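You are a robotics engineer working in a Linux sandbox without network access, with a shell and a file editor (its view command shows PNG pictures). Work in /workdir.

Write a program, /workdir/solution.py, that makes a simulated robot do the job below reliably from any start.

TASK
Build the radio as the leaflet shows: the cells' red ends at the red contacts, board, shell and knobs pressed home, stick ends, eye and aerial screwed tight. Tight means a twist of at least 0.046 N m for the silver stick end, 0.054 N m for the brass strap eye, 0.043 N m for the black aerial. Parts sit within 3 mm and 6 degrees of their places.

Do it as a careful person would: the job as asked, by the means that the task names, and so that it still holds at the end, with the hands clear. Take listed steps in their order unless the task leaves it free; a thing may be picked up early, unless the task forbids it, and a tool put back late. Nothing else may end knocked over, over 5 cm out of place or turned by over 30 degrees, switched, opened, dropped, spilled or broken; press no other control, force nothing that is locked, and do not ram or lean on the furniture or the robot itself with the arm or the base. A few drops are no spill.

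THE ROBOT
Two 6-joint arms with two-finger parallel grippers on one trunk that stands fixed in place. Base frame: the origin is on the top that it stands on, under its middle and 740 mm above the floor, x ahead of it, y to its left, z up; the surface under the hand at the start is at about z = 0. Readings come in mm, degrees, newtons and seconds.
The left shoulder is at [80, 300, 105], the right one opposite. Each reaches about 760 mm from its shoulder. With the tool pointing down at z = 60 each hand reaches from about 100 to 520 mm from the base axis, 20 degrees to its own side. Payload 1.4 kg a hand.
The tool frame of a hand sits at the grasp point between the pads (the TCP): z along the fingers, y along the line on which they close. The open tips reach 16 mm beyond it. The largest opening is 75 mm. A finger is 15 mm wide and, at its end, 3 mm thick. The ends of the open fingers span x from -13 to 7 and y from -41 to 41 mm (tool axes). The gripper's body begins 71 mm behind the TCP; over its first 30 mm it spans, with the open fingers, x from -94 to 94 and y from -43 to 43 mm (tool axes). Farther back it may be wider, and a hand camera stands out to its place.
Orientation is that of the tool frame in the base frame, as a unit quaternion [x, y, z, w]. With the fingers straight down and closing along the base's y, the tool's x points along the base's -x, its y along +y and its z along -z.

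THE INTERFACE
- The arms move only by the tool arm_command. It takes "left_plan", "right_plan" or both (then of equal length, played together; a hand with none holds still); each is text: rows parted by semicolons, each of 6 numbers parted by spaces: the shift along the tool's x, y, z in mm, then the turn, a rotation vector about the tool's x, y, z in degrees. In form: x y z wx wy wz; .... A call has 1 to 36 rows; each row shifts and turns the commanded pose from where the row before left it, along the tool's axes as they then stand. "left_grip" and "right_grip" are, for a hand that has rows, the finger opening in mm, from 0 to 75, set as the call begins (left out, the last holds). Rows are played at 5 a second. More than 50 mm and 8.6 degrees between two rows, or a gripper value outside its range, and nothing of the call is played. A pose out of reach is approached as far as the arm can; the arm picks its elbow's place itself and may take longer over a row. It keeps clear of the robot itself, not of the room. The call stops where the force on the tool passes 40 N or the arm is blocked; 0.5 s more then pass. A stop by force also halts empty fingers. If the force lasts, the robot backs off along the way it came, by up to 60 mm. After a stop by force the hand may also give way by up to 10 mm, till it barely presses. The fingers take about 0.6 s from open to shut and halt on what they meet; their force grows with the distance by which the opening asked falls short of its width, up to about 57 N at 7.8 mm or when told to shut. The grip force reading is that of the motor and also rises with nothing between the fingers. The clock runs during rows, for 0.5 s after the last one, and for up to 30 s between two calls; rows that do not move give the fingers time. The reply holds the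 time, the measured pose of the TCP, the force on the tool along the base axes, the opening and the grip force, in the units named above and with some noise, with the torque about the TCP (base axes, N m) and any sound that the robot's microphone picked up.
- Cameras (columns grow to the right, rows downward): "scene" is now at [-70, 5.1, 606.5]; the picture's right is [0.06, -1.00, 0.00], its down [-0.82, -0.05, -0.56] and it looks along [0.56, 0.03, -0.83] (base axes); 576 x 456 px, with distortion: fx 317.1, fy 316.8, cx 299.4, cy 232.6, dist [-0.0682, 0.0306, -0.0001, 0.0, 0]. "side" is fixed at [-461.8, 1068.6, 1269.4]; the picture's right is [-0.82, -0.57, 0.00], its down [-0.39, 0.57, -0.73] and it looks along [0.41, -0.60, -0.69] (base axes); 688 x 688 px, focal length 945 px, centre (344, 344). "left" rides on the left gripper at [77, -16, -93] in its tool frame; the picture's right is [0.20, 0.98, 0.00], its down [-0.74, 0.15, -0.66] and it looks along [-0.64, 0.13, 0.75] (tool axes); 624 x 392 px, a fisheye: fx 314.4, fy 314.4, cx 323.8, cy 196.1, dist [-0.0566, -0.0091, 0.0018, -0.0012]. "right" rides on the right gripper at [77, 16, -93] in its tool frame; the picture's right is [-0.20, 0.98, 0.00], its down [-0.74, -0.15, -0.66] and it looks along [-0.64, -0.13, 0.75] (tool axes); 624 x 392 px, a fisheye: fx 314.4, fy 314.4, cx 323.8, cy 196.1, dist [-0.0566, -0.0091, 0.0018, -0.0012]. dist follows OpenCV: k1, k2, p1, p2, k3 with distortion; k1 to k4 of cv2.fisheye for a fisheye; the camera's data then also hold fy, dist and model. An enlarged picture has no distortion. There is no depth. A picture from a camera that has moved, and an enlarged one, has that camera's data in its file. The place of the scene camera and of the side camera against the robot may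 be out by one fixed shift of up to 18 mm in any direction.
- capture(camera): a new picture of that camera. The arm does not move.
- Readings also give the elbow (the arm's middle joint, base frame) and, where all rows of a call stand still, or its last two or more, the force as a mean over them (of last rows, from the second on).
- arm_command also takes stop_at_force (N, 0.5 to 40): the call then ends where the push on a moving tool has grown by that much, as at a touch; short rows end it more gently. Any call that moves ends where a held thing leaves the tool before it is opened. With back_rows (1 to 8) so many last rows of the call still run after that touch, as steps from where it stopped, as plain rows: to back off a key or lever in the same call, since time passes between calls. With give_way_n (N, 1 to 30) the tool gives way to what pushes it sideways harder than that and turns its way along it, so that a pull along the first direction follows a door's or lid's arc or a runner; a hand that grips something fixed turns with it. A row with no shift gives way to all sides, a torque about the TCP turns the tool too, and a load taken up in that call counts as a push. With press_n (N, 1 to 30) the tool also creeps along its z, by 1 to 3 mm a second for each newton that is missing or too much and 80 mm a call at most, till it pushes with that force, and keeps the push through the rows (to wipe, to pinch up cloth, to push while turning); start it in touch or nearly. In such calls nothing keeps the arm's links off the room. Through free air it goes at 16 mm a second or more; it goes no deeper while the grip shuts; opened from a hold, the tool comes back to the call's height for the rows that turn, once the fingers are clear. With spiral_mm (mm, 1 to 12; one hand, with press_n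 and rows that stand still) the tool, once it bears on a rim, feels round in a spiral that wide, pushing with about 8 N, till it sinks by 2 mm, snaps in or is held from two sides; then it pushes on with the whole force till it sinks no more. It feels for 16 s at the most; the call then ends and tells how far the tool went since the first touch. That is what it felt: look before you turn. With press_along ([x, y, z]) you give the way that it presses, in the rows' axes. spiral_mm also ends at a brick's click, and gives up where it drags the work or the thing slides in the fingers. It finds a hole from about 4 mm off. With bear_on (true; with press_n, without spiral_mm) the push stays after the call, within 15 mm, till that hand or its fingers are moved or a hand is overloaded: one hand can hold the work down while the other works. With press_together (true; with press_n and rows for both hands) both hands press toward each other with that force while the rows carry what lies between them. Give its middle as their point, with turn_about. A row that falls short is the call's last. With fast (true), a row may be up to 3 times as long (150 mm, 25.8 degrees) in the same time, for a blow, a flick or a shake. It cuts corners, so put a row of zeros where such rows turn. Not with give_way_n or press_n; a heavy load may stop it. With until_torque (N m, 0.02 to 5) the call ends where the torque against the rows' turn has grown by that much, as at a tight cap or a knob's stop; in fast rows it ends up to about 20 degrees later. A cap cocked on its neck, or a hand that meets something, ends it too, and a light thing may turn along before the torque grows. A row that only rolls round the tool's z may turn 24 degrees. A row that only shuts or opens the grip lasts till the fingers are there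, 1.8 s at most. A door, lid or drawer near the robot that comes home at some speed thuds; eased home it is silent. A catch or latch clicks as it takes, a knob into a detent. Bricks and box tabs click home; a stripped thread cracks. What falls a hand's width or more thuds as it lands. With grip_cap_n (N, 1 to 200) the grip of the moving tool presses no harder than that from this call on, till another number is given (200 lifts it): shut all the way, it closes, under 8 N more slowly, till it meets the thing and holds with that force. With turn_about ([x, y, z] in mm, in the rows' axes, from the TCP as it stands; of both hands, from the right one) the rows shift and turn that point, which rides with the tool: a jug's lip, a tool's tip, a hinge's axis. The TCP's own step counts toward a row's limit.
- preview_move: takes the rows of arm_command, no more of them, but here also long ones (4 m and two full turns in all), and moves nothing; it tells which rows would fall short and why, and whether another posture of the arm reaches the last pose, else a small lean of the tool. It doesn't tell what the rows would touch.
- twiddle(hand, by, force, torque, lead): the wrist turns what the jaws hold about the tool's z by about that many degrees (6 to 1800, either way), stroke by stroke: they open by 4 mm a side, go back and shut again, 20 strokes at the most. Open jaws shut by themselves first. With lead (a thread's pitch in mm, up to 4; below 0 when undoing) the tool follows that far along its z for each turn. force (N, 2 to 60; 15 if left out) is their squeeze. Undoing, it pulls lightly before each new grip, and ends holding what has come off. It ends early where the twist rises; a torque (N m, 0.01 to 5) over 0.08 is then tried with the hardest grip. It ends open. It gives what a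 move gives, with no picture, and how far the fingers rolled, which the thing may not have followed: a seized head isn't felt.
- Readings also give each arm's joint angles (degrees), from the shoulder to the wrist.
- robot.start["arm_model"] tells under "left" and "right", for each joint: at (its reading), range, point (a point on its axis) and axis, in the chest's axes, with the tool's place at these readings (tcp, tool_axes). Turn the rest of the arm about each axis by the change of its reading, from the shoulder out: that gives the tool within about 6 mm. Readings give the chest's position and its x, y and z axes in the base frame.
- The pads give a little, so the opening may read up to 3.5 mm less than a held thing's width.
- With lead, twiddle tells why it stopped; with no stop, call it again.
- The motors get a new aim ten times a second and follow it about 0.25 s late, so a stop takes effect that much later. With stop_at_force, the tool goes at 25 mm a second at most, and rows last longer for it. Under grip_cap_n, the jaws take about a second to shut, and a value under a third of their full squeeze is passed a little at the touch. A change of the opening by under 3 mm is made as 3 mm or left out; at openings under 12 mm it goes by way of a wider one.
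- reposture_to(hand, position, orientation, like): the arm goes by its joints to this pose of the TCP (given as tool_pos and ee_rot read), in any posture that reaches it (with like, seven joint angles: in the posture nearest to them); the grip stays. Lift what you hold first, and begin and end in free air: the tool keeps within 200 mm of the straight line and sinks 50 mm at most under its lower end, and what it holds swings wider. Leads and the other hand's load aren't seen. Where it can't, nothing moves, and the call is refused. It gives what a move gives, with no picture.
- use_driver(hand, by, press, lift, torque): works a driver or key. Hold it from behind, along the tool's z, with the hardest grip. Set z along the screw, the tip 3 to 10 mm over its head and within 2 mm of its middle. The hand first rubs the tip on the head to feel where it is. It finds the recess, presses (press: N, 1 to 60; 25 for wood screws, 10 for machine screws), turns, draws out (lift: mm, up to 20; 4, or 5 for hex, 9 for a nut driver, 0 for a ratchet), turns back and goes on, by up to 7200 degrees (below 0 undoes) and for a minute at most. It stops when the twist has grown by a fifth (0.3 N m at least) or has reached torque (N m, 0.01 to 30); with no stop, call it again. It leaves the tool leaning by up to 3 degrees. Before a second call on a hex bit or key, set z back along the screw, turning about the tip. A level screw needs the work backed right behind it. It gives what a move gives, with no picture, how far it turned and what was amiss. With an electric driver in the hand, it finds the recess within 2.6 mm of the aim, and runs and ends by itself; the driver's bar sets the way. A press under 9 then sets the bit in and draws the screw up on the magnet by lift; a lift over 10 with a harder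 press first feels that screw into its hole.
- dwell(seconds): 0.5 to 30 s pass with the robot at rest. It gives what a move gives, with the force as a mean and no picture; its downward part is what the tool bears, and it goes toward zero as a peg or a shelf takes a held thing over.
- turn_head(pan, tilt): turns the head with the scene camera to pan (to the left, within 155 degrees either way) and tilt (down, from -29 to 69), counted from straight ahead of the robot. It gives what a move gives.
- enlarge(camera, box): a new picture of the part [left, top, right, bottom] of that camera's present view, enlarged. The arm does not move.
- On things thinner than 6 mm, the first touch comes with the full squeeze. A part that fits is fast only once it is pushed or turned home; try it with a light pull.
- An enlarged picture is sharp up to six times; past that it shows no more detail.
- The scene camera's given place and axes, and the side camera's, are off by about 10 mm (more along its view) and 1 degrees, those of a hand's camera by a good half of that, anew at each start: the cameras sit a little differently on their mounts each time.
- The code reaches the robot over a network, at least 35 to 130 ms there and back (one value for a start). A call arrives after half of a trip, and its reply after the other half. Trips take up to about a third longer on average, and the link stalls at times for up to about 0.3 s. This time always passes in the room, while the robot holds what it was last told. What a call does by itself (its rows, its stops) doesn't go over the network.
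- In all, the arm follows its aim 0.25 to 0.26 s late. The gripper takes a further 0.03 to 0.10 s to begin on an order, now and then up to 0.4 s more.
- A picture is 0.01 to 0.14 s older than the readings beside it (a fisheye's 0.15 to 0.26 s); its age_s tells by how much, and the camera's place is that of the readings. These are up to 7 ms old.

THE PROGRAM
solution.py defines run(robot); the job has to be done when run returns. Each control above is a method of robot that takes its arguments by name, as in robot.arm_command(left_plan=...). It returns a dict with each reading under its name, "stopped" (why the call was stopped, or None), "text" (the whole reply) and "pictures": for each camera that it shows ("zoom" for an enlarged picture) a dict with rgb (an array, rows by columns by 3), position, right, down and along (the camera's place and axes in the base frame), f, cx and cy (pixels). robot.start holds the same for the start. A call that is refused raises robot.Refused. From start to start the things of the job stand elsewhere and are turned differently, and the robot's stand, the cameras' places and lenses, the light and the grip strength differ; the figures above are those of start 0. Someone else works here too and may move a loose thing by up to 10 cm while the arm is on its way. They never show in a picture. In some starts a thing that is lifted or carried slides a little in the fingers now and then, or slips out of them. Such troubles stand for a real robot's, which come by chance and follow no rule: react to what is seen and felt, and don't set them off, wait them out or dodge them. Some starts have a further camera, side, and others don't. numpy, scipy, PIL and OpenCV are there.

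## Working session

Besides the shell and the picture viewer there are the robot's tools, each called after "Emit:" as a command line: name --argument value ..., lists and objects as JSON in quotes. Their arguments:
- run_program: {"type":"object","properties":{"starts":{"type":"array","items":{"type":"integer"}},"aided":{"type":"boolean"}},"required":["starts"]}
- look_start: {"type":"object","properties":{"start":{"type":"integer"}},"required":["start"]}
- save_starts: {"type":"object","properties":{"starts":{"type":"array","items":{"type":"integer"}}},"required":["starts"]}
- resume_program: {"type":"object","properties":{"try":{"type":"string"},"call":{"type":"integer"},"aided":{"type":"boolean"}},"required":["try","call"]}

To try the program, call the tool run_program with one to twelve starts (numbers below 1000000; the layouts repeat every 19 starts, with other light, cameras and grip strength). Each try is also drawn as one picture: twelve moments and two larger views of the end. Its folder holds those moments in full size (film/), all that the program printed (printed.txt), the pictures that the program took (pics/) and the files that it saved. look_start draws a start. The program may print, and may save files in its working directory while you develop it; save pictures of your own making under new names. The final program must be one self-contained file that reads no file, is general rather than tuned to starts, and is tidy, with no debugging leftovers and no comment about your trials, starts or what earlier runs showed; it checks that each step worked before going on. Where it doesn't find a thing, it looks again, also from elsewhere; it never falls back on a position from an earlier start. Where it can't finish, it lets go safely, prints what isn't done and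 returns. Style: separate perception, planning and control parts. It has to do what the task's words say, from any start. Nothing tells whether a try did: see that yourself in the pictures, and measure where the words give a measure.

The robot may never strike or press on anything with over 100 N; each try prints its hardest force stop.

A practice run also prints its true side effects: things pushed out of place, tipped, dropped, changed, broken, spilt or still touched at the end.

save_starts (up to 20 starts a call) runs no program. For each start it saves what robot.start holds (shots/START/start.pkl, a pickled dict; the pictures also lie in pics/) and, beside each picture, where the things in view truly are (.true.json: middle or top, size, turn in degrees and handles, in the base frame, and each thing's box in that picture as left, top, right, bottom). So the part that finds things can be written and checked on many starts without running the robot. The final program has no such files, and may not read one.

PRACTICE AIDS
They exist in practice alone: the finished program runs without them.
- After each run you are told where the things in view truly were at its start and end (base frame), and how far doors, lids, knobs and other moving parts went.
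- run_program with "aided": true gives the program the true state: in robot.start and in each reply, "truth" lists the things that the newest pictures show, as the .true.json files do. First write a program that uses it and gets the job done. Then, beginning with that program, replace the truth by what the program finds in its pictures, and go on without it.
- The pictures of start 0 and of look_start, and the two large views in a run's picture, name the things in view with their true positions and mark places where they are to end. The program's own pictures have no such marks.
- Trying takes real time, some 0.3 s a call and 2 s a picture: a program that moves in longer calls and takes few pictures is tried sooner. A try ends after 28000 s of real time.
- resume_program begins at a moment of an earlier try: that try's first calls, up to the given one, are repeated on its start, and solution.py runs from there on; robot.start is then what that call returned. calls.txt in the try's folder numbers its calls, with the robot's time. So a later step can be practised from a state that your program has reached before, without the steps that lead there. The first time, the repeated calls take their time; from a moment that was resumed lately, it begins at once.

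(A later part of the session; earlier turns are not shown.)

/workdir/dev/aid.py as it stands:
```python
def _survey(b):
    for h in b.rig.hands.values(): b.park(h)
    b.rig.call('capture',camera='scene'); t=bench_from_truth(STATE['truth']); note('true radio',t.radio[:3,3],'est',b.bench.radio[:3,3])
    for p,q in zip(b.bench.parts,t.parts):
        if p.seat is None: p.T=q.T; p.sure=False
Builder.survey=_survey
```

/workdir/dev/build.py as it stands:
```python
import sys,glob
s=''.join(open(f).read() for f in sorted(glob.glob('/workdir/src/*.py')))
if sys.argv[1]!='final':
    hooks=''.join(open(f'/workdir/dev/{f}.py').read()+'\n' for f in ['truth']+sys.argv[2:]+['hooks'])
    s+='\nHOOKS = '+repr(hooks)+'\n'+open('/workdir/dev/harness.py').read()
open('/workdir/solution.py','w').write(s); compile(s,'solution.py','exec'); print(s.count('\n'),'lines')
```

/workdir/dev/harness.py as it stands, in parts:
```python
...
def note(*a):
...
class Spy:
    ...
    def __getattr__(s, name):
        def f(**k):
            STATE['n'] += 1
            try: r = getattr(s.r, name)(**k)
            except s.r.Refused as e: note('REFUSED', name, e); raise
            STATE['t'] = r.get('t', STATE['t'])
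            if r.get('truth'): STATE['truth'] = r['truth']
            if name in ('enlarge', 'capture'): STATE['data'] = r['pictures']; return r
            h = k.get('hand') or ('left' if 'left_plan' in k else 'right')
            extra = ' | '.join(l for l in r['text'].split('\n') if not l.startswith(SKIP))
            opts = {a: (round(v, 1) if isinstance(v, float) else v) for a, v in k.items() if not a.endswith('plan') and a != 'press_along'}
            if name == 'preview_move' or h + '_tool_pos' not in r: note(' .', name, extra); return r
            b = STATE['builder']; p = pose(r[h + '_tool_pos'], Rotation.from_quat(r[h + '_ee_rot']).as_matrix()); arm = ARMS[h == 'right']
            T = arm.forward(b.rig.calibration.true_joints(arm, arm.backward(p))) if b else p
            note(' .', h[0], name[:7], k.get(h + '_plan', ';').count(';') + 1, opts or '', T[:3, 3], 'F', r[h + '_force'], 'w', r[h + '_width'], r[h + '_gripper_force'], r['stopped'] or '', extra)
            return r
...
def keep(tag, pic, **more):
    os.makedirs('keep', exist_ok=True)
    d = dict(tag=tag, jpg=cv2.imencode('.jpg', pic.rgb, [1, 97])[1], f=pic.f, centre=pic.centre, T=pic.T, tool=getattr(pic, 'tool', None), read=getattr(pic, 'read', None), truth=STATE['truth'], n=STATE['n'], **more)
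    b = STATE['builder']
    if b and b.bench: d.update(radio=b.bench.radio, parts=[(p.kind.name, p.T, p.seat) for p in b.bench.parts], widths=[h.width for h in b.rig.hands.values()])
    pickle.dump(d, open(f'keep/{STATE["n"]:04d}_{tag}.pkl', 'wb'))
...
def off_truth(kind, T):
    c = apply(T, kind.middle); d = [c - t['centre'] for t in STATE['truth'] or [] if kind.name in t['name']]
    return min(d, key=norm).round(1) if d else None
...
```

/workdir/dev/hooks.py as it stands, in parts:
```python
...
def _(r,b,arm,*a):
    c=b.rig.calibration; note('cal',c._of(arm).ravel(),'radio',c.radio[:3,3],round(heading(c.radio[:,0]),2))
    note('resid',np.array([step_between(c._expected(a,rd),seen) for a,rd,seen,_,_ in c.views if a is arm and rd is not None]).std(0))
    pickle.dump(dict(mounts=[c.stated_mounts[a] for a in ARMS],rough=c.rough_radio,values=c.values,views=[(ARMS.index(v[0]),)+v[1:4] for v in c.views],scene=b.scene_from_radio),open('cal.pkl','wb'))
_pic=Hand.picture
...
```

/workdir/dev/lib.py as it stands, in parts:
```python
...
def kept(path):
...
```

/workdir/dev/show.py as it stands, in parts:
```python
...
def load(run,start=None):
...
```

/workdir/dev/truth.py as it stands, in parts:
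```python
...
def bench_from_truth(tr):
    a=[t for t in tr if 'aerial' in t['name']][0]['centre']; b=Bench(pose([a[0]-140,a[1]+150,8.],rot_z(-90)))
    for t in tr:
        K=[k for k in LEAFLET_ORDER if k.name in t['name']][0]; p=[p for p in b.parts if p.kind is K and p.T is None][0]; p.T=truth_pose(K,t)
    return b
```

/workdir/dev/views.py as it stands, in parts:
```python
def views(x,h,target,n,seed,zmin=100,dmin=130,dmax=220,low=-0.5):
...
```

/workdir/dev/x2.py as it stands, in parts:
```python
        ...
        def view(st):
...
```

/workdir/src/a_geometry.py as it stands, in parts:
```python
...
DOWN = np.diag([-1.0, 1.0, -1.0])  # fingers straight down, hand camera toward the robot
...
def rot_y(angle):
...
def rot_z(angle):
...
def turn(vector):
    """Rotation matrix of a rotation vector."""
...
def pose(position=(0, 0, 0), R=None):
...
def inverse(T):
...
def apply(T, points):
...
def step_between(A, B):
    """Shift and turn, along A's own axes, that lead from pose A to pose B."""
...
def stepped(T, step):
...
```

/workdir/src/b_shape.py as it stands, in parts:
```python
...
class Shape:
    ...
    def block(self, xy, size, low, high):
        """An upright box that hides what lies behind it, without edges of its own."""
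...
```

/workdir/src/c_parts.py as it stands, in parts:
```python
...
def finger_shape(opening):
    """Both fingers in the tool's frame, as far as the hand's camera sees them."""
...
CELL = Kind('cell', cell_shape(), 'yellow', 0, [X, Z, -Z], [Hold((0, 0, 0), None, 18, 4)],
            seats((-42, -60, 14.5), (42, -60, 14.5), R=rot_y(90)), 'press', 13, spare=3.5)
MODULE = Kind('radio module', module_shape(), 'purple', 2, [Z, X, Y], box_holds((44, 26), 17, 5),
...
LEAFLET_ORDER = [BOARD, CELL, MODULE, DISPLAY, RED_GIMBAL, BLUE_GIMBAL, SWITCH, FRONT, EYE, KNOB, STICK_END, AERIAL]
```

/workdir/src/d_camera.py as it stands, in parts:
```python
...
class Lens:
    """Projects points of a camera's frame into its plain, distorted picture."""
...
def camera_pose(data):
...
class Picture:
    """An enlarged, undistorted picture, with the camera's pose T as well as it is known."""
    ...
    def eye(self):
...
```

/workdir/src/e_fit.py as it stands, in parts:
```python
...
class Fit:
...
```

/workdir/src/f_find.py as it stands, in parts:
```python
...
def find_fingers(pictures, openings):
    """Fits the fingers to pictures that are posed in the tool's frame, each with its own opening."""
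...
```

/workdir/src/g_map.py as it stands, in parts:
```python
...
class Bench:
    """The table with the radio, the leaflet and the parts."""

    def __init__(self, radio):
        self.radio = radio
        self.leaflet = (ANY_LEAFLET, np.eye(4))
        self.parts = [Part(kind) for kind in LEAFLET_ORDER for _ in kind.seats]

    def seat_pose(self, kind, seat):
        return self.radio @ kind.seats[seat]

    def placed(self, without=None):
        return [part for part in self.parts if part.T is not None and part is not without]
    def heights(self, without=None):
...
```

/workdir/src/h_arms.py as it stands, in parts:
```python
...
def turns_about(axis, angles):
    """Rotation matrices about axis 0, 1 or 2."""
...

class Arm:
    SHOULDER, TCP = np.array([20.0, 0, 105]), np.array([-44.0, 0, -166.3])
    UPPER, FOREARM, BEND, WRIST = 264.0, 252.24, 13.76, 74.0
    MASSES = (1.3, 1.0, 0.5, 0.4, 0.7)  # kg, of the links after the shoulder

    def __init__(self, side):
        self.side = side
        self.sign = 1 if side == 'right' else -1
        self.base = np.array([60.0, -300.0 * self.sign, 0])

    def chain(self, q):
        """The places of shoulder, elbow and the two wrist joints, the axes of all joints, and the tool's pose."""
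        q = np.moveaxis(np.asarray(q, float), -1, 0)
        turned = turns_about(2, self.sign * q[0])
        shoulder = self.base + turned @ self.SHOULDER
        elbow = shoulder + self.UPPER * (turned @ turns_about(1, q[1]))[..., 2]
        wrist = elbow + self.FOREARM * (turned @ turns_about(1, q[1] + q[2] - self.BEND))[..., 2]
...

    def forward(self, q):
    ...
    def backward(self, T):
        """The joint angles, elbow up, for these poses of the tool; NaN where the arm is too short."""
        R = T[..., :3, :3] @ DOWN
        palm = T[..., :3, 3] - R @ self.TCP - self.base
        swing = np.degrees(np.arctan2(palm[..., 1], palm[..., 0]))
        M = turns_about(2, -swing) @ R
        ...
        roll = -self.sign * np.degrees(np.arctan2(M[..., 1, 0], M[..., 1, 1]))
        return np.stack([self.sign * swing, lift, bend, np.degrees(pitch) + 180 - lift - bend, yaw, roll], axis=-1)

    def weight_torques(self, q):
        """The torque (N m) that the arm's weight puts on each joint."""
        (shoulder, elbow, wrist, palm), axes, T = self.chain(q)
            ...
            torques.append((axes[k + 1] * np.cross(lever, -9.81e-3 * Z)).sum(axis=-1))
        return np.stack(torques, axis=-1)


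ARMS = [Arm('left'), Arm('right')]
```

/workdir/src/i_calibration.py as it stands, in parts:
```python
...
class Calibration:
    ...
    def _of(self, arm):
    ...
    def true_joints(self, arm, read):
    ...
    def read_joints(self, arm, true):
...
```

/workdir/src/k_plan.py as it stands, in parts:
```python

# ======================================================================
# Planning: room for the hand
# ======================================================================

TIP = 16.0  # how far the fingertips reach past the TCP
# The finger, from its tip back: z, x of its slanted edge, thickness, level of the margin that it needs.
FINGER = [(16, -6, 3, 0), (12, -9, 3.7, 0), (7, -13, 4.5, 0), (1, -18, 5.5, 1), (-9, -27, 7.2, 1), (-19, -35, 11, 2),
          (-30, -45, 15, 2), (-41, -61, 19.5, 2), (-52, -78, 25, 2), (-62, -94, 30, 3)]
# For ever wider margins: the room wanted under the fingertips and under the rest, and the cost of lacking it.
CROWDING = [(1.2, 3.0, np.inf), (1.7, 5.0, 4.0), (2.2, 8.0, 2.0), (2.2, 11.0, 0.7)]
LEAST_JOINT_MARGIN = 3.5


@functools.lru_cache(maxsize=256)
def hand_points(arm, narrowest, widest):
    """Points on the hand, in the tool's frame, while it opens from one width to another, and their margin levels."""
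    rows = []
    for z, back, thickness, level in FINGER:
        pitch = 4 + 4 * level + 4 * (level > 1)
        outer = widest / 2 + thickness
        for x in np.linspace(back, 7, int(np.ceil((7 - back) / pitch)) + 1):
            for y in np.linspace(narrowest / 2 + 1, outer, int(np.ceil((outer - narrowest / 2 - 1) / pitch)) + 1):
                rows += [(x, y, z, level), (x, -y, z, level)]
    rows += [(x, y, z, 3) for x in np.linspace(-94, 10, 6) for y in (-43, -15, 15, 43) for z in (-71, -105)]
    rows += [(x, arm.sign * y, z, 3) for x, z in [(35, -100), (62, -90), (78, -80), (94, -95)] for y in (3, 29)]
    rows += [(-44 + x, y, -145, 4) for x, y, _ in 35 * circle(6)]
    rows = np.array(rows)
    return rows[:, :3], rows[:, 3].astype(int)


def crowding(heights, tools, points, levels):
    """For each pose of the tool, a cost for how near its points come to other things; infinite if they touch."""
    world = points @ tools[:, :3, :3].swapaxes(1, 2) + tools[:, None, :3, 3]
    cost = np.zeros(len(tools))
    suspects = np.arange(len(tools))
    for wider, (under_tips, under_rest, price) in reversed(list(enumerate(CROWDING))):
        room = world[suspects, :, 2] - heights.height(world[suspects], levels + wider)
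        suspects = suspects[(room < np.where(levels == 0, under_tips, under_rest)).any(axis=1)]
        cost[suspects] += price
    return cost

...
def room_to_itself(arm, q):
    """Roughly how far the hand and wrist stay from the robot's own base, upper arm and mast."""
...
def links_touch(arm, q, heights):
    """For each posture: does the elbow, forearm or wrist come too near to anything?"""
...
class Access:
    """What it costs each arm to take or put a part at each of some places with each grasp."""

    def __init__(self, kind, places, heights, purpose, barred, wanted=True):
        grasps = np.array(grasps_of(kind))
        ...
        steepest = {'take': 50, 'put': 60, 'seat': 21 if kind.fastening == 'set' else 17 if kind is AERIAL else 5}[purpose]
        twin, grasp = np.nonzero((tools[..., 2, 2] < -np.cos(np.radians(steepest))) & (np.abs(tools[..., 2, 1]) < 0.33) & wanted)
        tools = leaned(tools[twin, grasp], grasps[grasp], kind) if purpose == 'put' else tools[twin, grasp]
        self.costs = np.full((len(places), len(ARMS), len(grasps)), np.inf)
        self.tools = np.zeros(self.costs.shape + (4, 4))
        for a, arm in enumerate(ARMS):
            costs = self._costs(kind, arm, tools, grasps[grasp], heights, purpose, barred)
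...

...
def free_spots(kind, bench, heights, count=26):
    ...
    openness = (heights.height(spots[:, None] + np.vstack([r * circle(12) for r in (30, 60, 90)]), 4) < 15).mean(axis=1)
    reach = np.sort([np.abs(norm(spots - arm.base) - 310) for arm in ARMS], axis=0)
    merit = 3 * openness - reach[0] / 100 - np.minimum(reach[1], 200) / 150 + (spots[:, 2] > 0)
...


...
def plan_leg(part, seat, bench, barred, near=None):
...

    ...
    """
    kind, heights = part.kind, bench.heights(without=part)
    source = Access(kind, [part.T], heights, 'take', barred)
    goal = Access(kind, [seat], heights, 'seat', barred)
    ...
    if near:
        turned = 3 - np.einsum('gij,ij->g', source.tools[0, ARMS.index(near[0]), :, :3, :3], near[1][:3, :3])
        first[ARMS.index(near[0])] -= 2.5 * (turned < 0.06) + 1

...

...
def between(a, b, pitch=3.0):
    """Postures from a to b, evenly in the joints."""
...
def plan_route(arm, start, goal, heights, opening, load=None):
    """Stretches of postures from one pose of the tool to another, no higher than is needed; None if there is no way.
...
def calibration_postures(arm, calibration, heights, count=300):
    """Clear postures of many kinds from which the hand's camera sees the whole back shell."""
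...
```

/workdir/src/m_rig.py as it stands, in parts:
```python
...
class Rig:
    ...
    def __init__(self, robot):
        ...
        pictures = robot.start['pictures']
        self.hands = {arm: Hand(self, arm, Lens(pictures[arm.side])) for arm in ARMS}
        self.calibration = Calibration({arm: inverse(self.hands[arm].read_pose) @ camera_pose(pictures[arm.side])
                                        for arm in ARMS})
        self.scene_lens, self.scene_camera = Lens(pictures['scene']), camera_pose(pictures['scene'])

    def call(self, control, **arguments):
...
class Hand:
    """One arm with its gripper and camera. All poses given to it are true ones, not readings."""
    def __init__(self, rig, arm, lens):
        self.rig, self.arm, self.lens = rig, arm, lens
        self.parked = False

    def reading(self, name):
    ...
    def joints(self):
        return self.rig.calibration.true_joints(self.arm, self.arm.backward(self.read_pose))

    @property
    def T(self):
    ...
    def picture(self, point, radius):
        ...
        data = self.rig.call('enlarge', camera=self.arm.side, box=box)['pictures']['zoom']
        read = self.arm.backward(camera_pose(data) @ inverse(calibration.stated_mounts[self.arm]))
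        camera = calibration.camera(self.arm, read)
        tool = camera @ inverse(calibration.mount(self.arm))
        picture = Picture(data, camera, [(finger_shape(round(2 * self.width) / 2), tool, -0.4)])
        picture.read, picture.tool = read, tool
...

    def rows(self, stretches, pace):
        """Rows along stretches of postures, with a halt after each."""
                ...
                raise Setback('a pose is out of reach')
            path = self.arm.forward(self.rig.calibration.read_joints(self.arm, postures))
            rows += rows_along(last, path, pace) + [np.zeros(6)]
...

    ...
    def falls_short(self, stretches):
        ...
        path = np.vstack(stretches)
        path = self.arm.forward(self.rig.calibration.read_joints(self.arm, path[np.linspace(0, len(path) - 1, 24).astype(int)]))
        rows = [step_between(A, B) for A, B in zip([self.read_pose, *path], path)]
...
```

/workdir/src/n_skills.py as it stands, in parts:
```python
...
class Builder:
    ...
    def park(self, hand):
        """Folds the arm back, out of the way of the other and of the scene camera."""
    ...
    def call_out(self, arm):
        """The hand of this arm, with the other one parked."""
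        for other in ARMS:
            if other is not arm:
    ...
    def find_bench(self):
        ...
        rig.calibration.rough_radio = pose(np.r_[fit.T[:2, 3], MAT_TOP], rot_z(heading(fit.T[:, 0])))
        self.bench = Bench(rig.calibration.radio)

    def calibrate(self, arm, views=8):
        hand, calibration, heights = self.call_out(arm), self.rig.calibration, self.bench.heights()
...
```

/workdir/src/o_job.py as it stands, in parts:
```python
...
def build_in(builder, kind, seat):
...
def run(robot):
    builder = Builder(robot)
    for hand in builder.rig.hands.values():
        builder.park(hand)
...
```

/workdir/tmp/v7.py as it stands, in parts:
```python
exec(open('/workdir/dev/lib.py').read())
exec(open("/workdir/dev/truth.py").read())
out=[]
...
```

```bash
cd /workdir
python - <<'EOF'
s=open('src/h_arms.py').read()
s=s.replace('''class Arm:
''','''class Arm:
    """An arm's links, with as much of its errors as is known."""

''')
s=s.replace('''    def __init__(self, side):
        self.side = side
        self.sign = 1 if side == 'right' else -1
        self.base = np.array([60.0, -300.0 * self.sign, 0])
''','''    def __init__(self, side, errors=np.zeros((4, 6))):
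        self.side = side
        self.sign = 1 if side == 'right' else -1
        self.set_errors(errors)

    def set_errors(self, errors):
        """Rows: the joints' offsets, their sag per N m, the step of the camera's mount and that of the base."""
        self.offsets, self.softness, self.mount_step, base_step = errors
        self.base, self.base_axes = np.array([60, -300 * self.sign, 0]) + base_step[:3], turn(base_step[3:])
''')
s=s.replace('''        q = np.moveaxis(np.asarray(q, float), -1, 0)
        turned = turns_about(2, self.sign * q[0])''','''        q = np.moveaxis(q + self.offsets, -1, 0)
        turned = self.base_axes @ turns_about(2, self.sign * q[0])''')
s=s.replace('''        R = T[..., :3, :3] @ DOWN
        palm = T[..., :3, 3] - R @ self.TCP - self.base
''','''        R = self.base_axes.T @ T[..., :3, :3] @ DOWN
        palm = (T[..., :3, 3] - self.base) @ self.base_axes - R @ self.TCP
''')
s=s.replace('''        return np.stack([self.sign * swing, lift, bend, np.degrees(pitch) + 180 - lift - bend, yaw, roll], axis=-1)

    def weight_torques(self, q):
        """The torque (N m) that the arm's weight puts on each joint."""''','''        pitch = np.degrees(pitch) + 180 - lift - bend
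        return np.stack([self.sign * swing, lift, bend, pitch, yaw, roll], axis=-1) - self.offsets

    def sag(self, q):
        """How far each joint gives under the arm's own weight."""''')
s=s.replace('''        return np.stack(torques, axis=-1)


ARMS = [Arm('left'), Arm('right')]
''','''        return self.softness * np.stack(torques, axis=-1)
''')
open('src/h_arms.py','w').write(s)

open('src/i_calibration.py','w').write('''

# ======================================================================
# Arms: correcting the readings by sight
# ======================================================================

def carried(T):
    """The matrix that turns a small step of a frame into the step of pose T, which rides on that frame."""
    back = T[:3, :3].T
    return np.block([[back, np.radians(back @ np.cross(np.eye(3), T[:3, 3]).T)], [np.zeros((3, 3)), back]])


class Calibration:
    """The errors of both arms and the place of the radio, estimated together from the hands' cameras."""

    USUAL_ERRORS = [(0, 0.2, 0, 0, 0, 0), (0, 0.04, 0.06, 0.34, 1.05, 0.2), (0, 0, 0, 0, 0, 0), (0, 0, -0.8, 0, -0.8, 0)]
    ERROR_SPREADS = [(0.7, 0.5, 0.7, 1.6, 1.8, 1.8), (0.01, 0.03, 0.06, 0.1, 0.25, 0.3), (6, 6, 6, 0.7, 0.7, 0.7),
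                     (6, 4, 1.2, 0.3, 0.35, 0.01)]
    USUAL = np.r_[np.ravel(2 * USUAL_ERRORS), 0, 0, 0]
    SPREADS = np.r_[np.ravel(2 * ERROR_SPREADS), 25, 25, 2]
    UNEXPLAINED = np.diag(np.repeat((0.3, 0.07), 3) ** 2)

    def __init__(self, stated_mounts):
        """stated_mounts gives for each arm the pose of its camera in the tool's frame, as the robot tells it."""
        self.stated_mounts, self.arms = stated_mounts, list(stated_mounts)
        self.rough_radio = np.eye(4)
        self.covariance = np.diag(self.SPREADS ** 2)
        self.views = []
        self._adopt(self.USUAL)

    def _places(self, arm):
        return 24 * self.arms.index(arm) + np.arange(24).reshape(4, 6)

    def _adopt(self, values):
        self.values = values
        for arm in self.arms:
            arm.set_errors(values[self._places(arm)])

    def mount(self, arm):
        return stepped(self.stated_mounts[arm], arm.mount_step)

    @property
    def radio(self):
        x, y, yaw = self.values[-3:]
        return self.rough_radio @ pose((x, y, 0), rot_z(yaw))

    def _expected(self, arm, read):
        """The camera's pose against the radio at these joint readings, or against the tool if there are none."""
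        if read is None:
            return self.mount(arm)
        return inverse(self.radio) @ arm.forward(read + arm.sag(read)) @ self.mount(arm)

    def slopes(self, arm, read):
        """How the expected pose of the camera steps with each of the estimated values."""
        values, centre = self.values, self._expected(arm, read)
        slopes = np.zeros(centre.shape[:-2] + (6, len(values)))
        for k in [*self._places(arm).ravel(), -3, -2, -1]:
            self._adopt(values + 0.01 * np.eye(len(values))[k])
            D = np.linalg.solve(centre, self._expected(arm, read))
            slopes[..., k] = np.concatenate([D[..., :3, 3], np.degrees(D[..., [2, 0, 1], [1, 2, 0]])], axis=-1) / 0.01
        self._adopt(values)
        return slopes

    def add_view(self, arm, read, camera, fit):
        """Takes in a fit of the radio, or of the fingers if read is None, made with the camera at this pose."""
        seen = inverse(fit.T) @ camera
        covariance = np.linalg.inv(fit.information + 1e-3 * np.eye(6))
        if read is None:
            covariance += np.diag([0.6, 0.2, 0.8, 0.2, 0.2, 0.3]) ** 2
        covariance = carried(seen) @ covariance @ carried(seen).T + self.UNEXPLAINED * (read is not None)
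        self.views.append((arm, read, seen, np.linalg.inv(covariance)))
        slopes = [self.slopes(*view[:2]) for view in self.views]
        for _ in range(3):
            information, gradient = np.diag(self.SPREADS ** -2), (self.USUAL - self.values) / self.SPREADS ** 2
            for (arm, read, seen, weight), slope in zip(self.views, slopes):
                miss = step_between(self._expected(arm, read), seen)
                weight = weight / max(1, miss @ weight @ miss / 30) ** 0.5
                information += slope.T @ weight @ slope
                gradient += slope.T @ weight @ miss
            self.covariance = np.linalg.inv(information)
            self._adopt(self.values + self.covariance @ gradient)

    def doubt(self, slopes):
        """How much a view with these slopes would tell."""
        spread = slopes @ self.covariance @ slopes.swapaxes(-1, -2) + self.UNEXPLAINED
        return np.linalg.slogdet(spread)[1] - np.linalg.slogdet(self.UNEXPLAINED)[1]
''')
s=open('src/g_map.py').read()
s=s.replace('''    """The table with the radio, the leaflet and the parts."""

    def __init__(self, radio):
        self.radio = radio''','''    """The table with the arms, the radio, the leaflet and the parts."""

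    def __init__(self, arms, radio):
        self.arms, self.radio = arms, radio''')
open('src/g_map.py','w').write(s)
s=open('src/k_plan.py').read()
s=s.replace("def __init__(self, kind, places, heights, purpose, barred, wanted=True):","def __init__(self, arms, kind, places, heights, purpose, barred):").replace(" & wanted)",")")
s=s.replace("len(ARMS)","len(arms)").replace("enumerate(ARMS)","enumerate(arms)").replace("for arm in ARMS]","for arm in bench.arms]").replace("ARMS.index","arms.index").replace("ARMS[a]","arms[a]").replace("Access(kind","Access(arms, kind")
s=s.replace("    kind, heights = part.kind, bench.heights(without=part)\n","    arms, kind, heights = bench.arms, part.kind, bench.heights(without=part)\n")
open('src/k_plan.py','w').write(s)
s=open('src/m_rig.py').read()
s=s.replace('''        self.hands = {arm: Hand(self, arm, Lens(pictures[arm.side])) for arm in ARMS}
        self.calibration = Calibration({arm: inverse(self.hands[arm].read_pose) @ camera_pose(pictures[arm.side])
                                        for arm in ARMS})''','''        self.hands = {arm: Hand(self, arm, Lens(pictures[arm.side])) for arm in (Arm('left'), Arm('right'))}
        self.calibration = Calibration({arm: inverse(hand.read_pose) @ camera_pose(pictures[arm.side])
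                                        for arm, hand in self.hands.items()})''')
s=s.replace('''        self.rig, self.arm, self.lens = rig, arm, lens
''','''        self.rig, self.arm, self.lens = rig, arm, lens
        self.ideal = Arm(arm.side)  # the arm as the robot's readings have it
''')
s=s.replace('''        return self.rig.calibration.true_joints(self.arm, self.arm.backward(self.read_pose))
''','''        read = self.ideal.backward(self.read_pose)
        return read + self.arm.sag(read)
''')
s=s.replace('''        read = self.arm.backward(camera_pose(data) @ inverse(calibration.stated_mounts[self.arm]))
        camera = calibration.camera(self.arm, read)
        tool = camera @ inverse(calibration.mount(self.arm))
        picture = Picture(data, camera, [(finger_shape(round(2 * self.width) / 2), tool, -0.4)])''','''        read = self.ideal.backward(camera_pose(data) @ inverse(calibration.stated_mounts[self.arm]))
        tool = self.arm.forward(read + self.arm.sag(read))
        picture = Picture(data, tool @ calibration.mount(self.arm), [(finger_shape(round(2 * self.width) / 2), tool, -0.4)])''')
s=s.replace('''    def rows(self, stretches, pace):''','''    def commands(self, postures):
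        """The poses to ask for, so that the arm comes to these postures."""
        return self.ideal.forward(postures - self.arm.sag(postures))

    def rows(self, stretches, pace):''')
s=s.replace("path = self.arm.forward(self.rig.calibration.read_joints(self.arm, postures))","path = self.commands(postures)")
s=s.replace("self.arm.forward(self.rig.calibration.read_joints(self.arm, path[np.linspace(0, len(path) - 1, 24).astype(int)]))","self.commands(path[np.linspace(0, len(path) - 1, 24).astype(int)])")
open('src/m_rig.py','w').write(s)
s=open('src/n_skills.py').read()
s=s.replace("for other in ARMS","for other in self.rig.hands").replace("Bench(rig.calibration.radio)","Bench(list(rig.hands), rig.calibration.radio)")
open('src/n_skills.py','w').write(s)
s=open('src/o_job.py').read().replace("in ARMS","in builder.rig.hands"); open('src/o_job.py','w').write(s)
s=open('dev/harness.py').read()
s=s.replace("; arm = ARMS[h == 'right']","").replace("T = arm.forward(b.rig.calibration.true_joints(arm, arm.backward(p))) if b else p","""T = p
            if b: hd = list(b.rig.hands.values())[h == 'right']; q = hd.ideal.backward(p); T = hd.arm.forward(q + hd.arm.sag(q))""")
open('dev/harness.py','w').write(s)
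s=open('dev/hooks.py').read()
s=s.replace("c._of(arm).ravel()","c.values[c._places(arm)].ravel()").replace("for a,rd,seen,_,_ in","for a,rd,seen,_ in").replace("for a in ARMS]","for a in c.arms]").replace("ARMS.index","c.arms.index")
open('dev/hooks.py','w').write(s)
s=open('dev/x1.py').read().replace("in ARMS","in b.rig.hands"); open('dev/x1.py','w').write(s)
s=open('dev/truth.py').read().replace("b=Bench(pose","b=Bench([Arm(s,np.array(Calibration.USUAL_ERRORS)) for s in ('left','right')],pose"); open('dev/truth.py','w').write(s)
EOF
cat > tmp/v8.py <<'EOF'
exec(open('/workdir/dev/lib.py').read())
import time
JIG={4:(315,40),11:(315,190),5:(265,90),13:(315,140)}
for N in (4,6,8,12):
 res=[]
 for s in JIG:
    V=pickle.load(open(f'runs/012_start{s}/views.pkl','rb')); C=pickle.load(open(f'runs/012_start{s}/cal.pkl','rb'))
    arms=[Arm('left'),Arm('right')]; c=Calibration(dict(zip(arms,C['mounts']))); c.rough_radio=C['rough']; t0=time.time()
    for a,arm in enumerate(arms):
        ks=[kept(f) for f in sorted(glob.glob(f'runs/012_start{s}/keep/*fingers*'))[2*a:2*a+2]]
        for f in find_fingers([x['pic'] for x in ks],[x['w'] for x in ks]): c.add_view(arm,None,ks[0]['T'],f)
        W=[v for v in V if v['arm']==a and v['sup']>.6]; S=c.slopes(arm,np.array([v['read'] for v in W]))
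        for _ in range(N):
            k=c.doubt(S).argmax(); v=W.pop(k); S=np.delete(S,k,0); c.add_view(arm,v['read'],v['cam'],Fit(v['T'],1,1,v['info']))
        # error of TCP and of the point seen
        E=np.array([step_between(c._expected(arm,v['read'])@inverse(c.mount(arm)),inverse(v['T'])@v['cam']@inverse(c.mount(arm))) for v in W])
        res.append('%.2f/%.2f'%(np.sqrt((E[:,:3]**2).mean()),np.sqrt((E[:,3:]**2).mean())))
    res.append(str((c.radio[:2,3]-JIG[s]).round(1)))
 print(N,*res,round(time.time()-t0,1))
EOF
OMP_NUM_THREADS=1 python tmp/v8.py
```

```text
4 0.48/0.11 0.41/0.09 [0.7 1.6] 0.50/0.10 0.75/0.13 [-3.2 -2.3] 0.51/0.12 0.54/0.09 [-2.   2.7] 0.54/0.13 0.53/0.10 [ 1.2 -1.9] 1.8
6 0.49/0.11 0.37/0.08 [0.8 1.3] 0.39/0.09 0.66/0.10 [-2.9 -2.6] 0.52/0.11 0.56/0.09 [-1.9  2.4] 0.50/0.12 0.54/0.10 [ 1.1 -1.8] 1.8
8 0.46/0.11 0.37/0.08 [0.7 1.2] 0.32/0.08 0.59/0.09 [-3.1 -2.9] 0.51/0.12 0.51/0.09 [-2.   2.3] 0.46/0.12 0.51/0.10 [ 1.1 -1.8] 2.6
12 0.43/0.11 0.38/0.07 [0.8 1. ] 0.34/0.08 0.57/0.09 [-2.8 -2.6] 0.48/0.11 0.43/0.07 [-1.9  2.5] 0.38/0.10 0.49/0.10 [ 1.2 -2.1] 4.7
```

```bash
cd /workdir && python - <<'EOF'
s=open('src/c_parts.py').read()
s=s.replace("R=rot_y(90)), 'press', 13, spare=3.5)","R=rot_y(90)), 'set', 13, spare=3.5)")
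open('src/c_parts.py','w').write(s)
s=open('src/n_skills.py').read()
s=s.replace("def calibrate(self, arm, views=8)","def calibrate(self, arm, views=7)")
open('src/n_skills.py','w').write(s)
s=open('dev/harness.py').read()
s=s.replace("c = apply(T, kind.middle); d =","c = apply(STATE.get('to_true', np.eye(4)) @ T, kind.middle); d =")
open('dev/harness.py','w').write(s)
open('dev/aid.py','w').write('''def _survey(b):
    for h in b.rig.hands.values(): b.park(h)
    b.rig.call('capture',camera='scene')
    if 'to_true' not in STATE:
        t=bench_from_truth(STATE['truth']); note('true radio',t.radio[:3,3],'est',b.bench.radio[:3,3]); STATE['to_true']=t.radio@inverse(b.bench.radio)
        for p,q in zip(b.bench.parts,t.parts):
            if p.seat is None: p.T=inverse(STATE['to_true'])@q.T; p.sure=False
Builder.survey=_survey
''')
EOF
cat tmp/v2.py; export OMP_NUM_THREADS=1 OPENBLAS_NUM_THREADS=1; time python tmp/v2.py
```

```text
exec(open('/workdir/dev/lib.py').read())
import json,time,pickle
from multiprocessing import Pool
exec(open('/workdir/dev/truth.py').read())
def job(s):
    bench=bench_from_truth(layout_truth(s)); out=[]; t0=time.time(); legs=0
    for kind in LEAFLET_ORDER:
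        for i,part in enumerate([p for p in bench.parts if p.kind is kind]):
            seat=bench.seat_pose(kind,i); txt=''
            for n in range(5):
                leg=plan_leg(part,seat,bench,[])
                if leg is None: txt+=' NONE'; break
                hov=stepped(leg.take,np.r_[0,0,-HOVER,0,0,0]); home=leg.arm.forward(np.array([0,0,100,70,90,0.]))
                r1=plan_route(leg.arm,home,hov,bench.heights(),min(75,leg.grasp.width+24))
                r2=plan_route(leg.arm,shifted(leg.take,LIFT*Z),shifted(leg.put,(LIFT+kind.entry*leg.last)*Z),bench.heights(part),leg.grasp.width,apply(inverse(leg.grasp.T),kind.corners))
                txt+=f' {leg.arm.side[0]}{leg.grasp.slant}'+(f':{leg.cost:.0f}' if n==0 else '')+('!1' if r1 is None else '')+('!2' if r2 is None else ''); legs+=1
                if leg.last: break
                T=leg.put@inverse(leg.grasp.T); up=max(kind.rests,key=lambda u:unit(u)@T[2,:3]) if kind.spins or abs(T[2,2])>.8 else T[2,:3]*[1,1,0]
                R=turn_onto(T[:3,:3]@up,Z)@T[:3,:3]; c=apply(T,kind.middle); c[2]=bench.heights(part).floor(c[None])[0]-((kind.corners-kind.middle)@R[2]).min(); part.T=pose(c-R@kind.middle,R)
            part.T=seat; part.seat=i; out.append(kind.name.split()[-1][:4]+txt)
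    return f'{s} legs {legs} {time.time()-t0:.0f}s: '+'|'.join(out)
for r in Pool(2).imap(job,[int(a) for a in sys.argv[1:]] or range(19)): print(r,flush=True)
0 legs 20 17s: boar r0:9|cell l90:2|cell r90:18 r90|modu r15:9|disp r0:3|gimb l0:7|gimb r0:4|swit r52:30!1 l0|swit r0:5|shel l0:3|eye l0:2|knob l0:4|knob l0:4|end r52:33 l0|end r52:33 l0|aeri r15:13
1 legs 24 22s: boar l15:19 l0|cell l90:2|cell l90:2|modu r0:18 l0|disp l0:17 l0|gimb l0:4|gimb r15:11|swit r0:19 l0|swit r15:11|shel l0:1|eye l90:45 l45 l0|knob l0:7|knob l0:3|end r52:32 l0|end r52:28 l0|aeri l15:13
2 legs 22 16s: boar r0:18 l0|cell r90:20 l90|cell l90:2|modu r15:14|disp r15:12|gimb l0:5|gimb r0:7|swit l0:4|swit l15:11|shel l0:1|eye l45:25 l0|knob l0:4|knob l0:3|end r90:44 l52!1 l0|end r52:32 l0|aeri l0:6
3 legs 22 24s: boar l0:11|cell l90:2|cell l90:2|modu l15:9|disp l0:17 l0|gimb l0:6|gimb r15:11|swit l0:4|swit r72:45 l0|shel l0:5|eye l90:38 r52 l0|knob l15:21 l0|knob l0:3|end r90:43 l52 l0|end NONE|aeri l0:6
4 legs 23 21s: boar r0:18 l0|cell l90:2|cell r90:2|modu r15:9|disp r15:12|gimb r30:23 l0|gimb r0:4|swit r0:22 l0|swit r0:11|shel l0:1|eye l90:39 l52 l0|knob l0:2|knob l0:5|end r52:33 l0|end r52:30!1 r0|aeri r15:13
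5 legs 21 15s: boar r0:9|cell l90:7|cell r90:2|modu r15:9|disp r0:3|gimb l0:5|gimb l45:25 l0|swit r0:21 l0|swit r0:5|shel l0:1|eye l90:38 l45 l0|knob NONE|knob l0:4|end l52:32 l0|end r52:28 l0|aeri r15:13
6 legs 17 11s: boar l0:4|cell NONE|cell r90:2|modu l0:4|disp r0:4|gimb l0:5|gimb r0:5|swit r0:20 l0|swit r0:5|shel l0:1|eye l0:2|knob NONE|knob l0:4|end l52:32 l0|end r52:28 l0|aeri r15:13
7 legs 22 25s: boar r0:18 l0|cell NONE|cell r90:18 l90|modu r15:9|disp r0:3|gimb l0:4|gimb r0:4|swit r0:22 l0|swit r108:46 r52 r0|shel l0:1|eye NONE|knob l0:10|knob l0:5|end r52:33 l0|end r90:45 r52 r0|aeri r15:13
8 legs 23 23s: boar r0:18 l0|cell l90:2|cell l90:2|modu r0:18 l0|disp r15:18 l0|gimb l15:18|gimb r15:11|swit r0:18 l0|swit l0:4|shel l0:2|eye l52:24 l0|knob l0:1|knob l0:4|end l52:32 l0|end r52:33 l0|aeri l15:13
9 legs 25 23s: boar r0:18 l0|cell l90:2|cell l90:2|modu r0:18 l0|disp r0:17 l0|gimb l15:14|gimb r15:16|swit r0:18 l0|swit r0:18 l0|shel l0:1|eye l90:45 r45!1 l0|knob l0:1|knob l0:3|end r52:28 l0|end r52:33!1 l0|aeri l0:7
10 legs 20 15s: boar r0:18 l0|cell l90:4|cell l90:2|modu l15:15|disp l0:2|gimb l0:12|gimb r15:11|swit l15:13|swit NONE|shel l0:1|eye l90:39 l45 l0|knob l0:2|knob l0:4|end r52:32 l0|end r52:30 l0|aeri l15:13
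11 legs 22 17s: boar l0:4|cell l90:2|cell l90:2|modu r0:18 l0|disp l15:12|gimb l0:6|gimb r15:14|swit l15:11|swit r0:18 l0|shel l0:1|eye l90:38 l45 l0|knob l0:1|knob l0:3|end l52:32 l0|end r52:28 l0|aeri l0:7
12 legs 18 13s: boar r15:19 l0|cell l90:5|cell r90:2|modu l0:3|disp r0:3|gimb r15:14|gimb r0:4|swit NONE|swit r0:5|shel NONE|eye r45:26 l0|knob NONE|knob l0:3|end r0:20 l0|end r90:44 r52 l0|aeri r15:13
13 legs 23 21s: boar r0:21 l0|cell l90:3|cell l90:4|modu r0:18 l0|disp l15:11|gimb l15:11|gimb r15:11|swit r0:18 l0|swit r52:33!1 l0|shel l0:1|eye l52:24 l0|knob l0:1|knob l0:4|end r52:28 l0|end r52:29 l0|aeri l15:13
14 legs 22 14s: boar r0:18 l0|cell l90:3|cell l90:2|modu r15:20 l0|disp l0:3|gimb l0:4|gimb r15:11|swit NONE|swit r15:11|shel l0:1|eye l90:38 l45 l0|knob l0:1|knob l0:4|end r52:32 l0|end r90:43 l52 l0|aeri l15:13
15 legs 23 19s: boar r0:18 l0|cell l90:9|cell l90:2|modu l30:23 l0|disp r0:17 l0|gimb l0:5|gimb r15:18|swit l0:4|swit l0:4|shel l0:5|eye l90:38 r52 l0|knob l0:2|knob l0:3|end r52:32 l0|end r52:28 l0|aeri l0:6
16 legs 21 18s: boar l0:5|cell l90:2|cell l90:2|modu r0:19 l0|disp r15:13|gimb NONE|gimb r15:11|swit r0:18 l0|swit r15:11|shel l0:1|eye l90:38 l45 l0|knob l0:15|knob l0:3|end r52:32 l0|end r52:32 l0|aeri l15:13
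17 legs 23 19s: boar r0:19 l0|cell l90:3|cell l90:2|modu r0:18 l0|disp r15:12|gimb l0:4|gimb r15:11|swit r0:18 l0|swit r15:11|shel l0:16 l0|eye l0:2|knob l0:2|knob l0:4|end l52:28 l0|end r135:52!1 r52 l0|aeri l15:13
18 legs 20 17s: boar r0:18 l0|cell l90:2|cell r90:2|modu r15:9|disp r0:3|gimb l0:4|gimb r0:4|swit l0:5|swit NONE|shel l0:16 l0|eye l90:45 l52 l0|knob NONE|knob l0:4|end r52:28 l0|end r52:33 l0|aeri r15:13
real	2m57.803s
user	5m8.593s
sys	0m34.308s
```

```bash
cd /workdir && cat > dev/x1.py <<'EOF'
def dev_run(robot):
    b=Builder(robot)
    for hand in b.rig.hands.values(): b.park(hand)
    b.find_bench()
    for arm in b.rig.hands: b.calibrate(arm)
    b.survey()
    for kind in LEAFLET_ORDER:
        for seat in range(len(kind.seats)):
            try: build_in(b,kind,seat)
            except Setback as e:
                print(STATE['n'],kind.name,e)
                return
EOF
python dev/build.py dev aid x1
```

```text
2064 lines
```

Emit:
run_program --starts '[0,11]' --aided true

```text
start 0: the program ran to its end; ended at 83 s after 36 calls; force stops 0; side effects: none; picture: runs/013_start0/film.png
truly, at the start (base frame, mm): yellow cell middle [173.0, -56.0, 17.0], turned 21.0 degrees; yellow cell middle [249.0, -104.0, 17.0], turned 87.0 degrees; black display middle [157.0, -147.0, 22.0], turned -92.0 degrees; purple radio module middle [260.0, -326.0, 30.0], turned -84.0 degrees; red gimbal middle [453.0, 170.0, 32.0], turned 61.0 degrees; orange switch middle [159.0, -356.0, 8.0], turned -31.0 degrees; blue gimbal middle [418.0, -317.0, 32.0], turned 173.0 degrees; orange switch middle [221.0, -184.0, 32.0], turned -15.0 degrees; green main board middle [271.0, -179.0, 15.0], turned 95.0 degrees; white front shell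 middle [306.0, 365.0, 21.0], turned 139.0 degrees; silver stick end middle [353.0, -224.0, 14.0], turned -101.0 degrees; black knob middle [159.0, 158.0, 16.0], turned 176.0 degrees; silver stick end middle [370.0, -308.0, 14.0], turned -109.0 degrees; black knob middle [255.0, 225.0, 16.0], turned -90.0 degrees; brass strap eye middle [310.0, 225.0, 21.0], turned -90.0 degrees; black aerial middle [405.0, -60.0, 48.0], turned -90.0 degrees
truly, at the end (base frame, mm): yellow cell middle [173.0, -56.0, 17.0], turned 21.0 degrees; yellow cell middle [249.0, -104.0, 17.0], turned 87.0 degrees; black display middle [157.0, -147.0, 22.0], turned -92.0 degrees; purple radio module middle [260.0, -326.0, 30.0], turned -84.0 degrees; red gimbal middle [453.0, 170.0, 32.0], turned 61.0 degrees; orange switch middle [159.0, -356.0, 8.0], turned -31.0 degrees; blue gimbal middle [418.0, -317.0, 32.0], turned 173.0 degrees; orange switch middle [221.0, -184.0, 32.0], turned -15.0 degrees; green main board middle [271.0, -179.0, 15.0], turned 95.0 degrees; white front shell middle [306.0, 365.0, 21.0], turned 139.0 degrees; silver stick end middle [353.0, -224.0, 14.0], turned -101.0 degrees; black knob middle [159.0, 158.0, 16.0], turned 176.0 degrees; silver stick end middle [370.0, -308.0, 14.0], turned -109.0 degrees; black knob middle [255.0, 225.0, 16.0], turned -90.0 degrees; brass strap eye middle [310.0, 225.0, 21.0], turned -90.0 degrees; black aerial middle [405.0, -60.0, 48.0], turned -90.0 degrees
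Traceback (most recent call last):
  File "solution.py", line 2062, in run
    try: (G.get('dev_run') or _run)(Spy(robot))
         ~~~~~~~~~~~~~~~~~~~~~~~~~~^^^^^^^^^^^^
  File "<string>", line 33, in dev_run
  File "solution.py", line 2041, in w
    r = f(*a, **k); g(r, *a, **k); return r
  File "solution.py", line 2048, in w
    try: return f(s, *a, **k)
                ~^^^^^^^^^^^^
  File "solution.py", line 1811, in calibrate
    hand.follow(self.route(hand, arm.forward(postures[k]), 75))
                ~~~~~~~~~~^^^^^^^^^^^^^^^^^^^^^^^^^^^^^^^^^^^^
  File "solution.py", line 1780, in route
    raise Setback('there is no clear way')
<run_path>.Setback: there is no clear way

real 108 cpu 20

start 11: the program ran to its end; ended at 111 s after 45 calls; force stops 0; side effects: none; picture: runs/013_start11/film.png
truly, at the start (base frame, mm): yellow cell middle [250.0, 40.0, 17.0], turned -90.0 degrees; yellow cell middle [300.0, 40.0, 17.0], turned -90.0 degrees; black display middle [245.0, -149.0, 22.0], turned 81.0 degrees; purple radio module middle [223.0, -229.0, 30.0], turned -5.0 degrees; red gimbal middle [454.0, 130.0, 32.0], turned -131.0 degrees; orange switch middle [430.0, -36.0, 32.0], turned 153.0 degrees; blue gimbal middle [359.0, -239.0, 30.0], turned -61.0 degrees; orange switch middle [469.0, -205.0, 32.0], turned 161.0 degrees; green main board middle [310.0, -60.0, 15.0], turned -90.0 degrees; white front shell middle [313.0, 511.0, 21.0], turned 88.0 degrees; silver stick end middle [430.0, -87.0, 14.0], turned 121.0 degrees; black knob middle [245.0, 333.0, 16.0], turned 127.0 degrees; silver stick end middle [414.0, -144.0, 14.0], turned -101.0 degrees; black knob middle [310.0, 345.0, 16.0], turned 51.0 degrees; brass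 strap eye middle [430.0, 286.0, 16.0], turned 163.0 degrees; black aerial middle [455.0, 40.0, 48.0], turned -90.0 degrees
truly, at the end (base frame, mm): yellow cell middle [250.0, 40.0, 17.0], turned -90.0 degrees; yellow cell middle [300.0, 40.0, 17.0], turned -90.0 degrees; black display middle [245.0, -149.0, 22.0], turned 81.0 degrees; purple radio module middle [223.0, -229.0, 30.0], turned -5.0 degrees; red gimbal middle [454.0, 130.0, 32.0], turned -131.0 degrees; orange switch middle [430.0, -36.0, 32.0], turned 153.0 degrees; blue gimbal middle [359.0, -239.0, 30.0], turned -61.0 degrees; orange switch middle [469.0, -205.0, 32.0], turned 161.0 degrees; green main board middle [310.0, -60.0, 15.0], turned -90.0 degrees; white front shell middle [313.0, 511.0, 21.0], turned 88.0 degrees; silver stick end middle [430.0, -87.0, 14.0], turned 121.0 degrees; black knob middle [245.0, 333.0, 16.0], turned 127.0 degrees; silver stick end middle [414.0, -144.0, 14.0], turned -101.0 degrees; black knob middle [310.0, 345.0, 16.0], turned 51.0 degrees; brass strap eye middle [430.0, 286.0, 16.0], turned 163.0 degrees; black aerial middle [455.0, 40.0, 48.0], turned -90.0 degrees
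Traceback (most recent call last):
  File "solution.py", line 2062, in run
    try: (G.get('dev_run') or _run)(Spy(robot))
         ~~~~~~~~~~~~~~~~~~~~~~~~~~^^^^^^^^^^^^
  File "<string>", line 33, in dev_run
  File "solution.py", line 2041, in w
    r = f(*a, **k); g(r, *a, **k); return r
  File "solution.py", line 2048, in w
    try: return f(s, *a, **k)
                ~^^^^^^^^^^^^
  File "solution.py", line 1811, in calibrate
    hand.follow(self.route(hand, arm.forward(postures[k]), 75))
                ~~~~~~~~~~^^^^^^^^^^^^^^^^^^^^^^^^^^^^^^^^^^^^
  File "solution.py", line 1780, in route
    raise Setback('there is no clear way')
<run_path>.Setback: there is no clear way

real 141 cpu 23
```

```bash
cd /workdir && tail -32 runs/013_start0/trace.txt | cut -c1-220 | head -20;  tail -26 runs/013_start11/trace.txt | cut -c1-220 | head -14
```

```text
[  26   64.2] cal [-0.27  0.18 -0.13 -0.44 -2.23 -4.38  0.    0.04  0.09  0.42  1.11  0.27  2.14 -1.78  0.65 -0.35  0.39 -0.35 -0.2   0.68 -0.96  0.13 -1.03  0.  ] radio [261.8  89.9   8. ] -90.31
[  26   64.2] resid [0.44 0.35 0.34 0.07 0.06 0.15]
[  26   64.2] calibrate
[  26   64.2]  park
[  27   71.0]    . l arm_com 28  [337.47 347.79 444.67] F [0.3, 0.0, 0.9] w 74.9 0.0  
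[  28   75.6]   . r arm_com 19  [ 369.46 -246.3   199.86] F [-1.7, -0.5, -1.9] w 74.9 0.1  
[  29   76.6]   . r arm_com 1 {'right_grip': 24.0} [ 368.87 -246.5   199.06] F [-0.1, 0.6, 0.4] w 23.8 0.0  
[  30   77.4]   . r arm_com 1  [ 368.87 -246.5   199.06] F [0.8, 0.7, 1.0] w 23.8 0.0  
[  32   78.6]   . r arm_com 1 {'right_grip': 75.0} [ 368.77 -246.1   198.96] F [0.0, 0.2, -1.5] w 74.9 0.1  
[  33   79.4]   . r arm_com 1  [ 368.77 -246.1   198.96] F [-0.5, 0.9, -0.4] w 74.9 0.0  
[  34   79.4]  fingers 24.0 0.87 [-0.78  3.43 -2.39 -0.04 -0.11 -0.22]
[  34   79.4]  fingers 75.0 0.76 [-0.49  3.43 -3.04 -0.08 -0.06 -0.21]
[  35   83.2]   . r arm_com 11  [282.33  55.73 191.26] F [-3.2, -2.7, -1.8] w 74.9 0.1  
[  36   83.2]  radio fit 0.61 [ 5.31 -6.39  0.7  -2.03  0.46  2.71]
[  36   83.2]  SETBACK calibrate there is no clear way
[  36   83.2] Traceback (most recent call last):
  File "solution.py", line 2062, in run
    try: (G.get('dev_run') or _run)(Spy(robot))
         ~~~~~~~~~~~~~~~~~~~~~~~~~~^^^^^^^^^^^^
  File "<string>", line 33, in dev_run
[  38   92.9]   . r arm_com 25  [279.39 -49.68 162.79] F [2.4, 0.3, 0.8] w 74.9 0.1  
[  39   92.9]  radio fit 0.69 [ 0.83 -1.84 -1.21 -0.05 -0.14  0.28]
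[  40   96.3]   . r arm_com 10  [105.34 150.96 198.01] F [0.7, -4.0, -1.6] w 74.9 0.1  
[  41   96.3]  radio fit 0.71 [ 1.16  0.63 -0.38  0.09  0.02 -0.08]
[  42  101.5]   . r arm_com 18  [356.82  46.36 145.98] F [0.6, 0.4, 1.0] w 74.9 0.1  
[  43  101.5]  radio fit 0.71 [-0.16 -1.52 -0.24  0.28 -0.34  0.02]
[  44  110.3]   . r arm_com 35  [280.89 -49.18 208.88] F [1.1, -0.4, 0.8] w 74.9 0.0  
[  45  110.3]  radio fit 0.68 [-0.75 -1.31  0.39 -0.02 -0.05  0.23]
[  45  110.3]  SETBACK calibrate there is no clear way
[  45  110.3] Traceback (most recent call last):
  File "solution.py", line 2062, in run
    try: (G.get('dev_run') or _run)(Spy(robot))
         ~~~~~~~~~~~~~~~~~~~~~~~~~~^^^^^^^^^^^^
  File "<string>", line 33, in dev_run
```

```bash
cd /workdir && cat > tmp/v9.py <<'EOF'
exec(open('/workdir/dev/lib.py').read())
for f in ('runs/013_start0/keep/0036_radio.pkl','runs/013_start11/keep/0045_radio.pkl'):
    d=kept(f); C=pickle.load(open(f.split('keep')[0]+'cal.pkl','rb')); arms=[Arm('left'),Arm('right')]; c=Calibration(dict(zip(arms,C['mounts']))); c.rough_radio=C['rough']; c._adopt(C['values']); arm=arms[1]
    b=Bench(arms,c.radio); H=b.heights(); q=d['read']; print(q,links_touch(arm,q[None],H),room_to_itself(arm,q[None]))
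    Q=calibration_postures(arm,c,H); bad=[p for p in Q if plan_route(arm,arm.forward(q),arm.forward(p),H,75) is None]; print(len(bad),len(Q))
    for p in bad[:6]:
        w=between(q,p); print(p,links_touch(arm,w,H).sum(),room_to_itself(arm,w).min().round(),arm.chain(p)[0][1].round(),arm.forward(p)[:3,3].round())
EOF
python tmp/v9.py
```

```text
[48.74 28.15 55.71 80.07 77.96 46.88] [False] [156.24]
1 261
[ 88.31 -37.87 130.78  47.94 128.81  69.55] 0 34.0 [  51. -441.  313.] [137. -63. 173.]
[ 41.   -19.84 113.23  44.63  58.35 -89.86] [False] [152.8]
1 191
[ 84.69   1.92  93.28  59.99 127.38 109.15] 0 44.0 [  58. -270.  368.] [161.  81. 202.]
```

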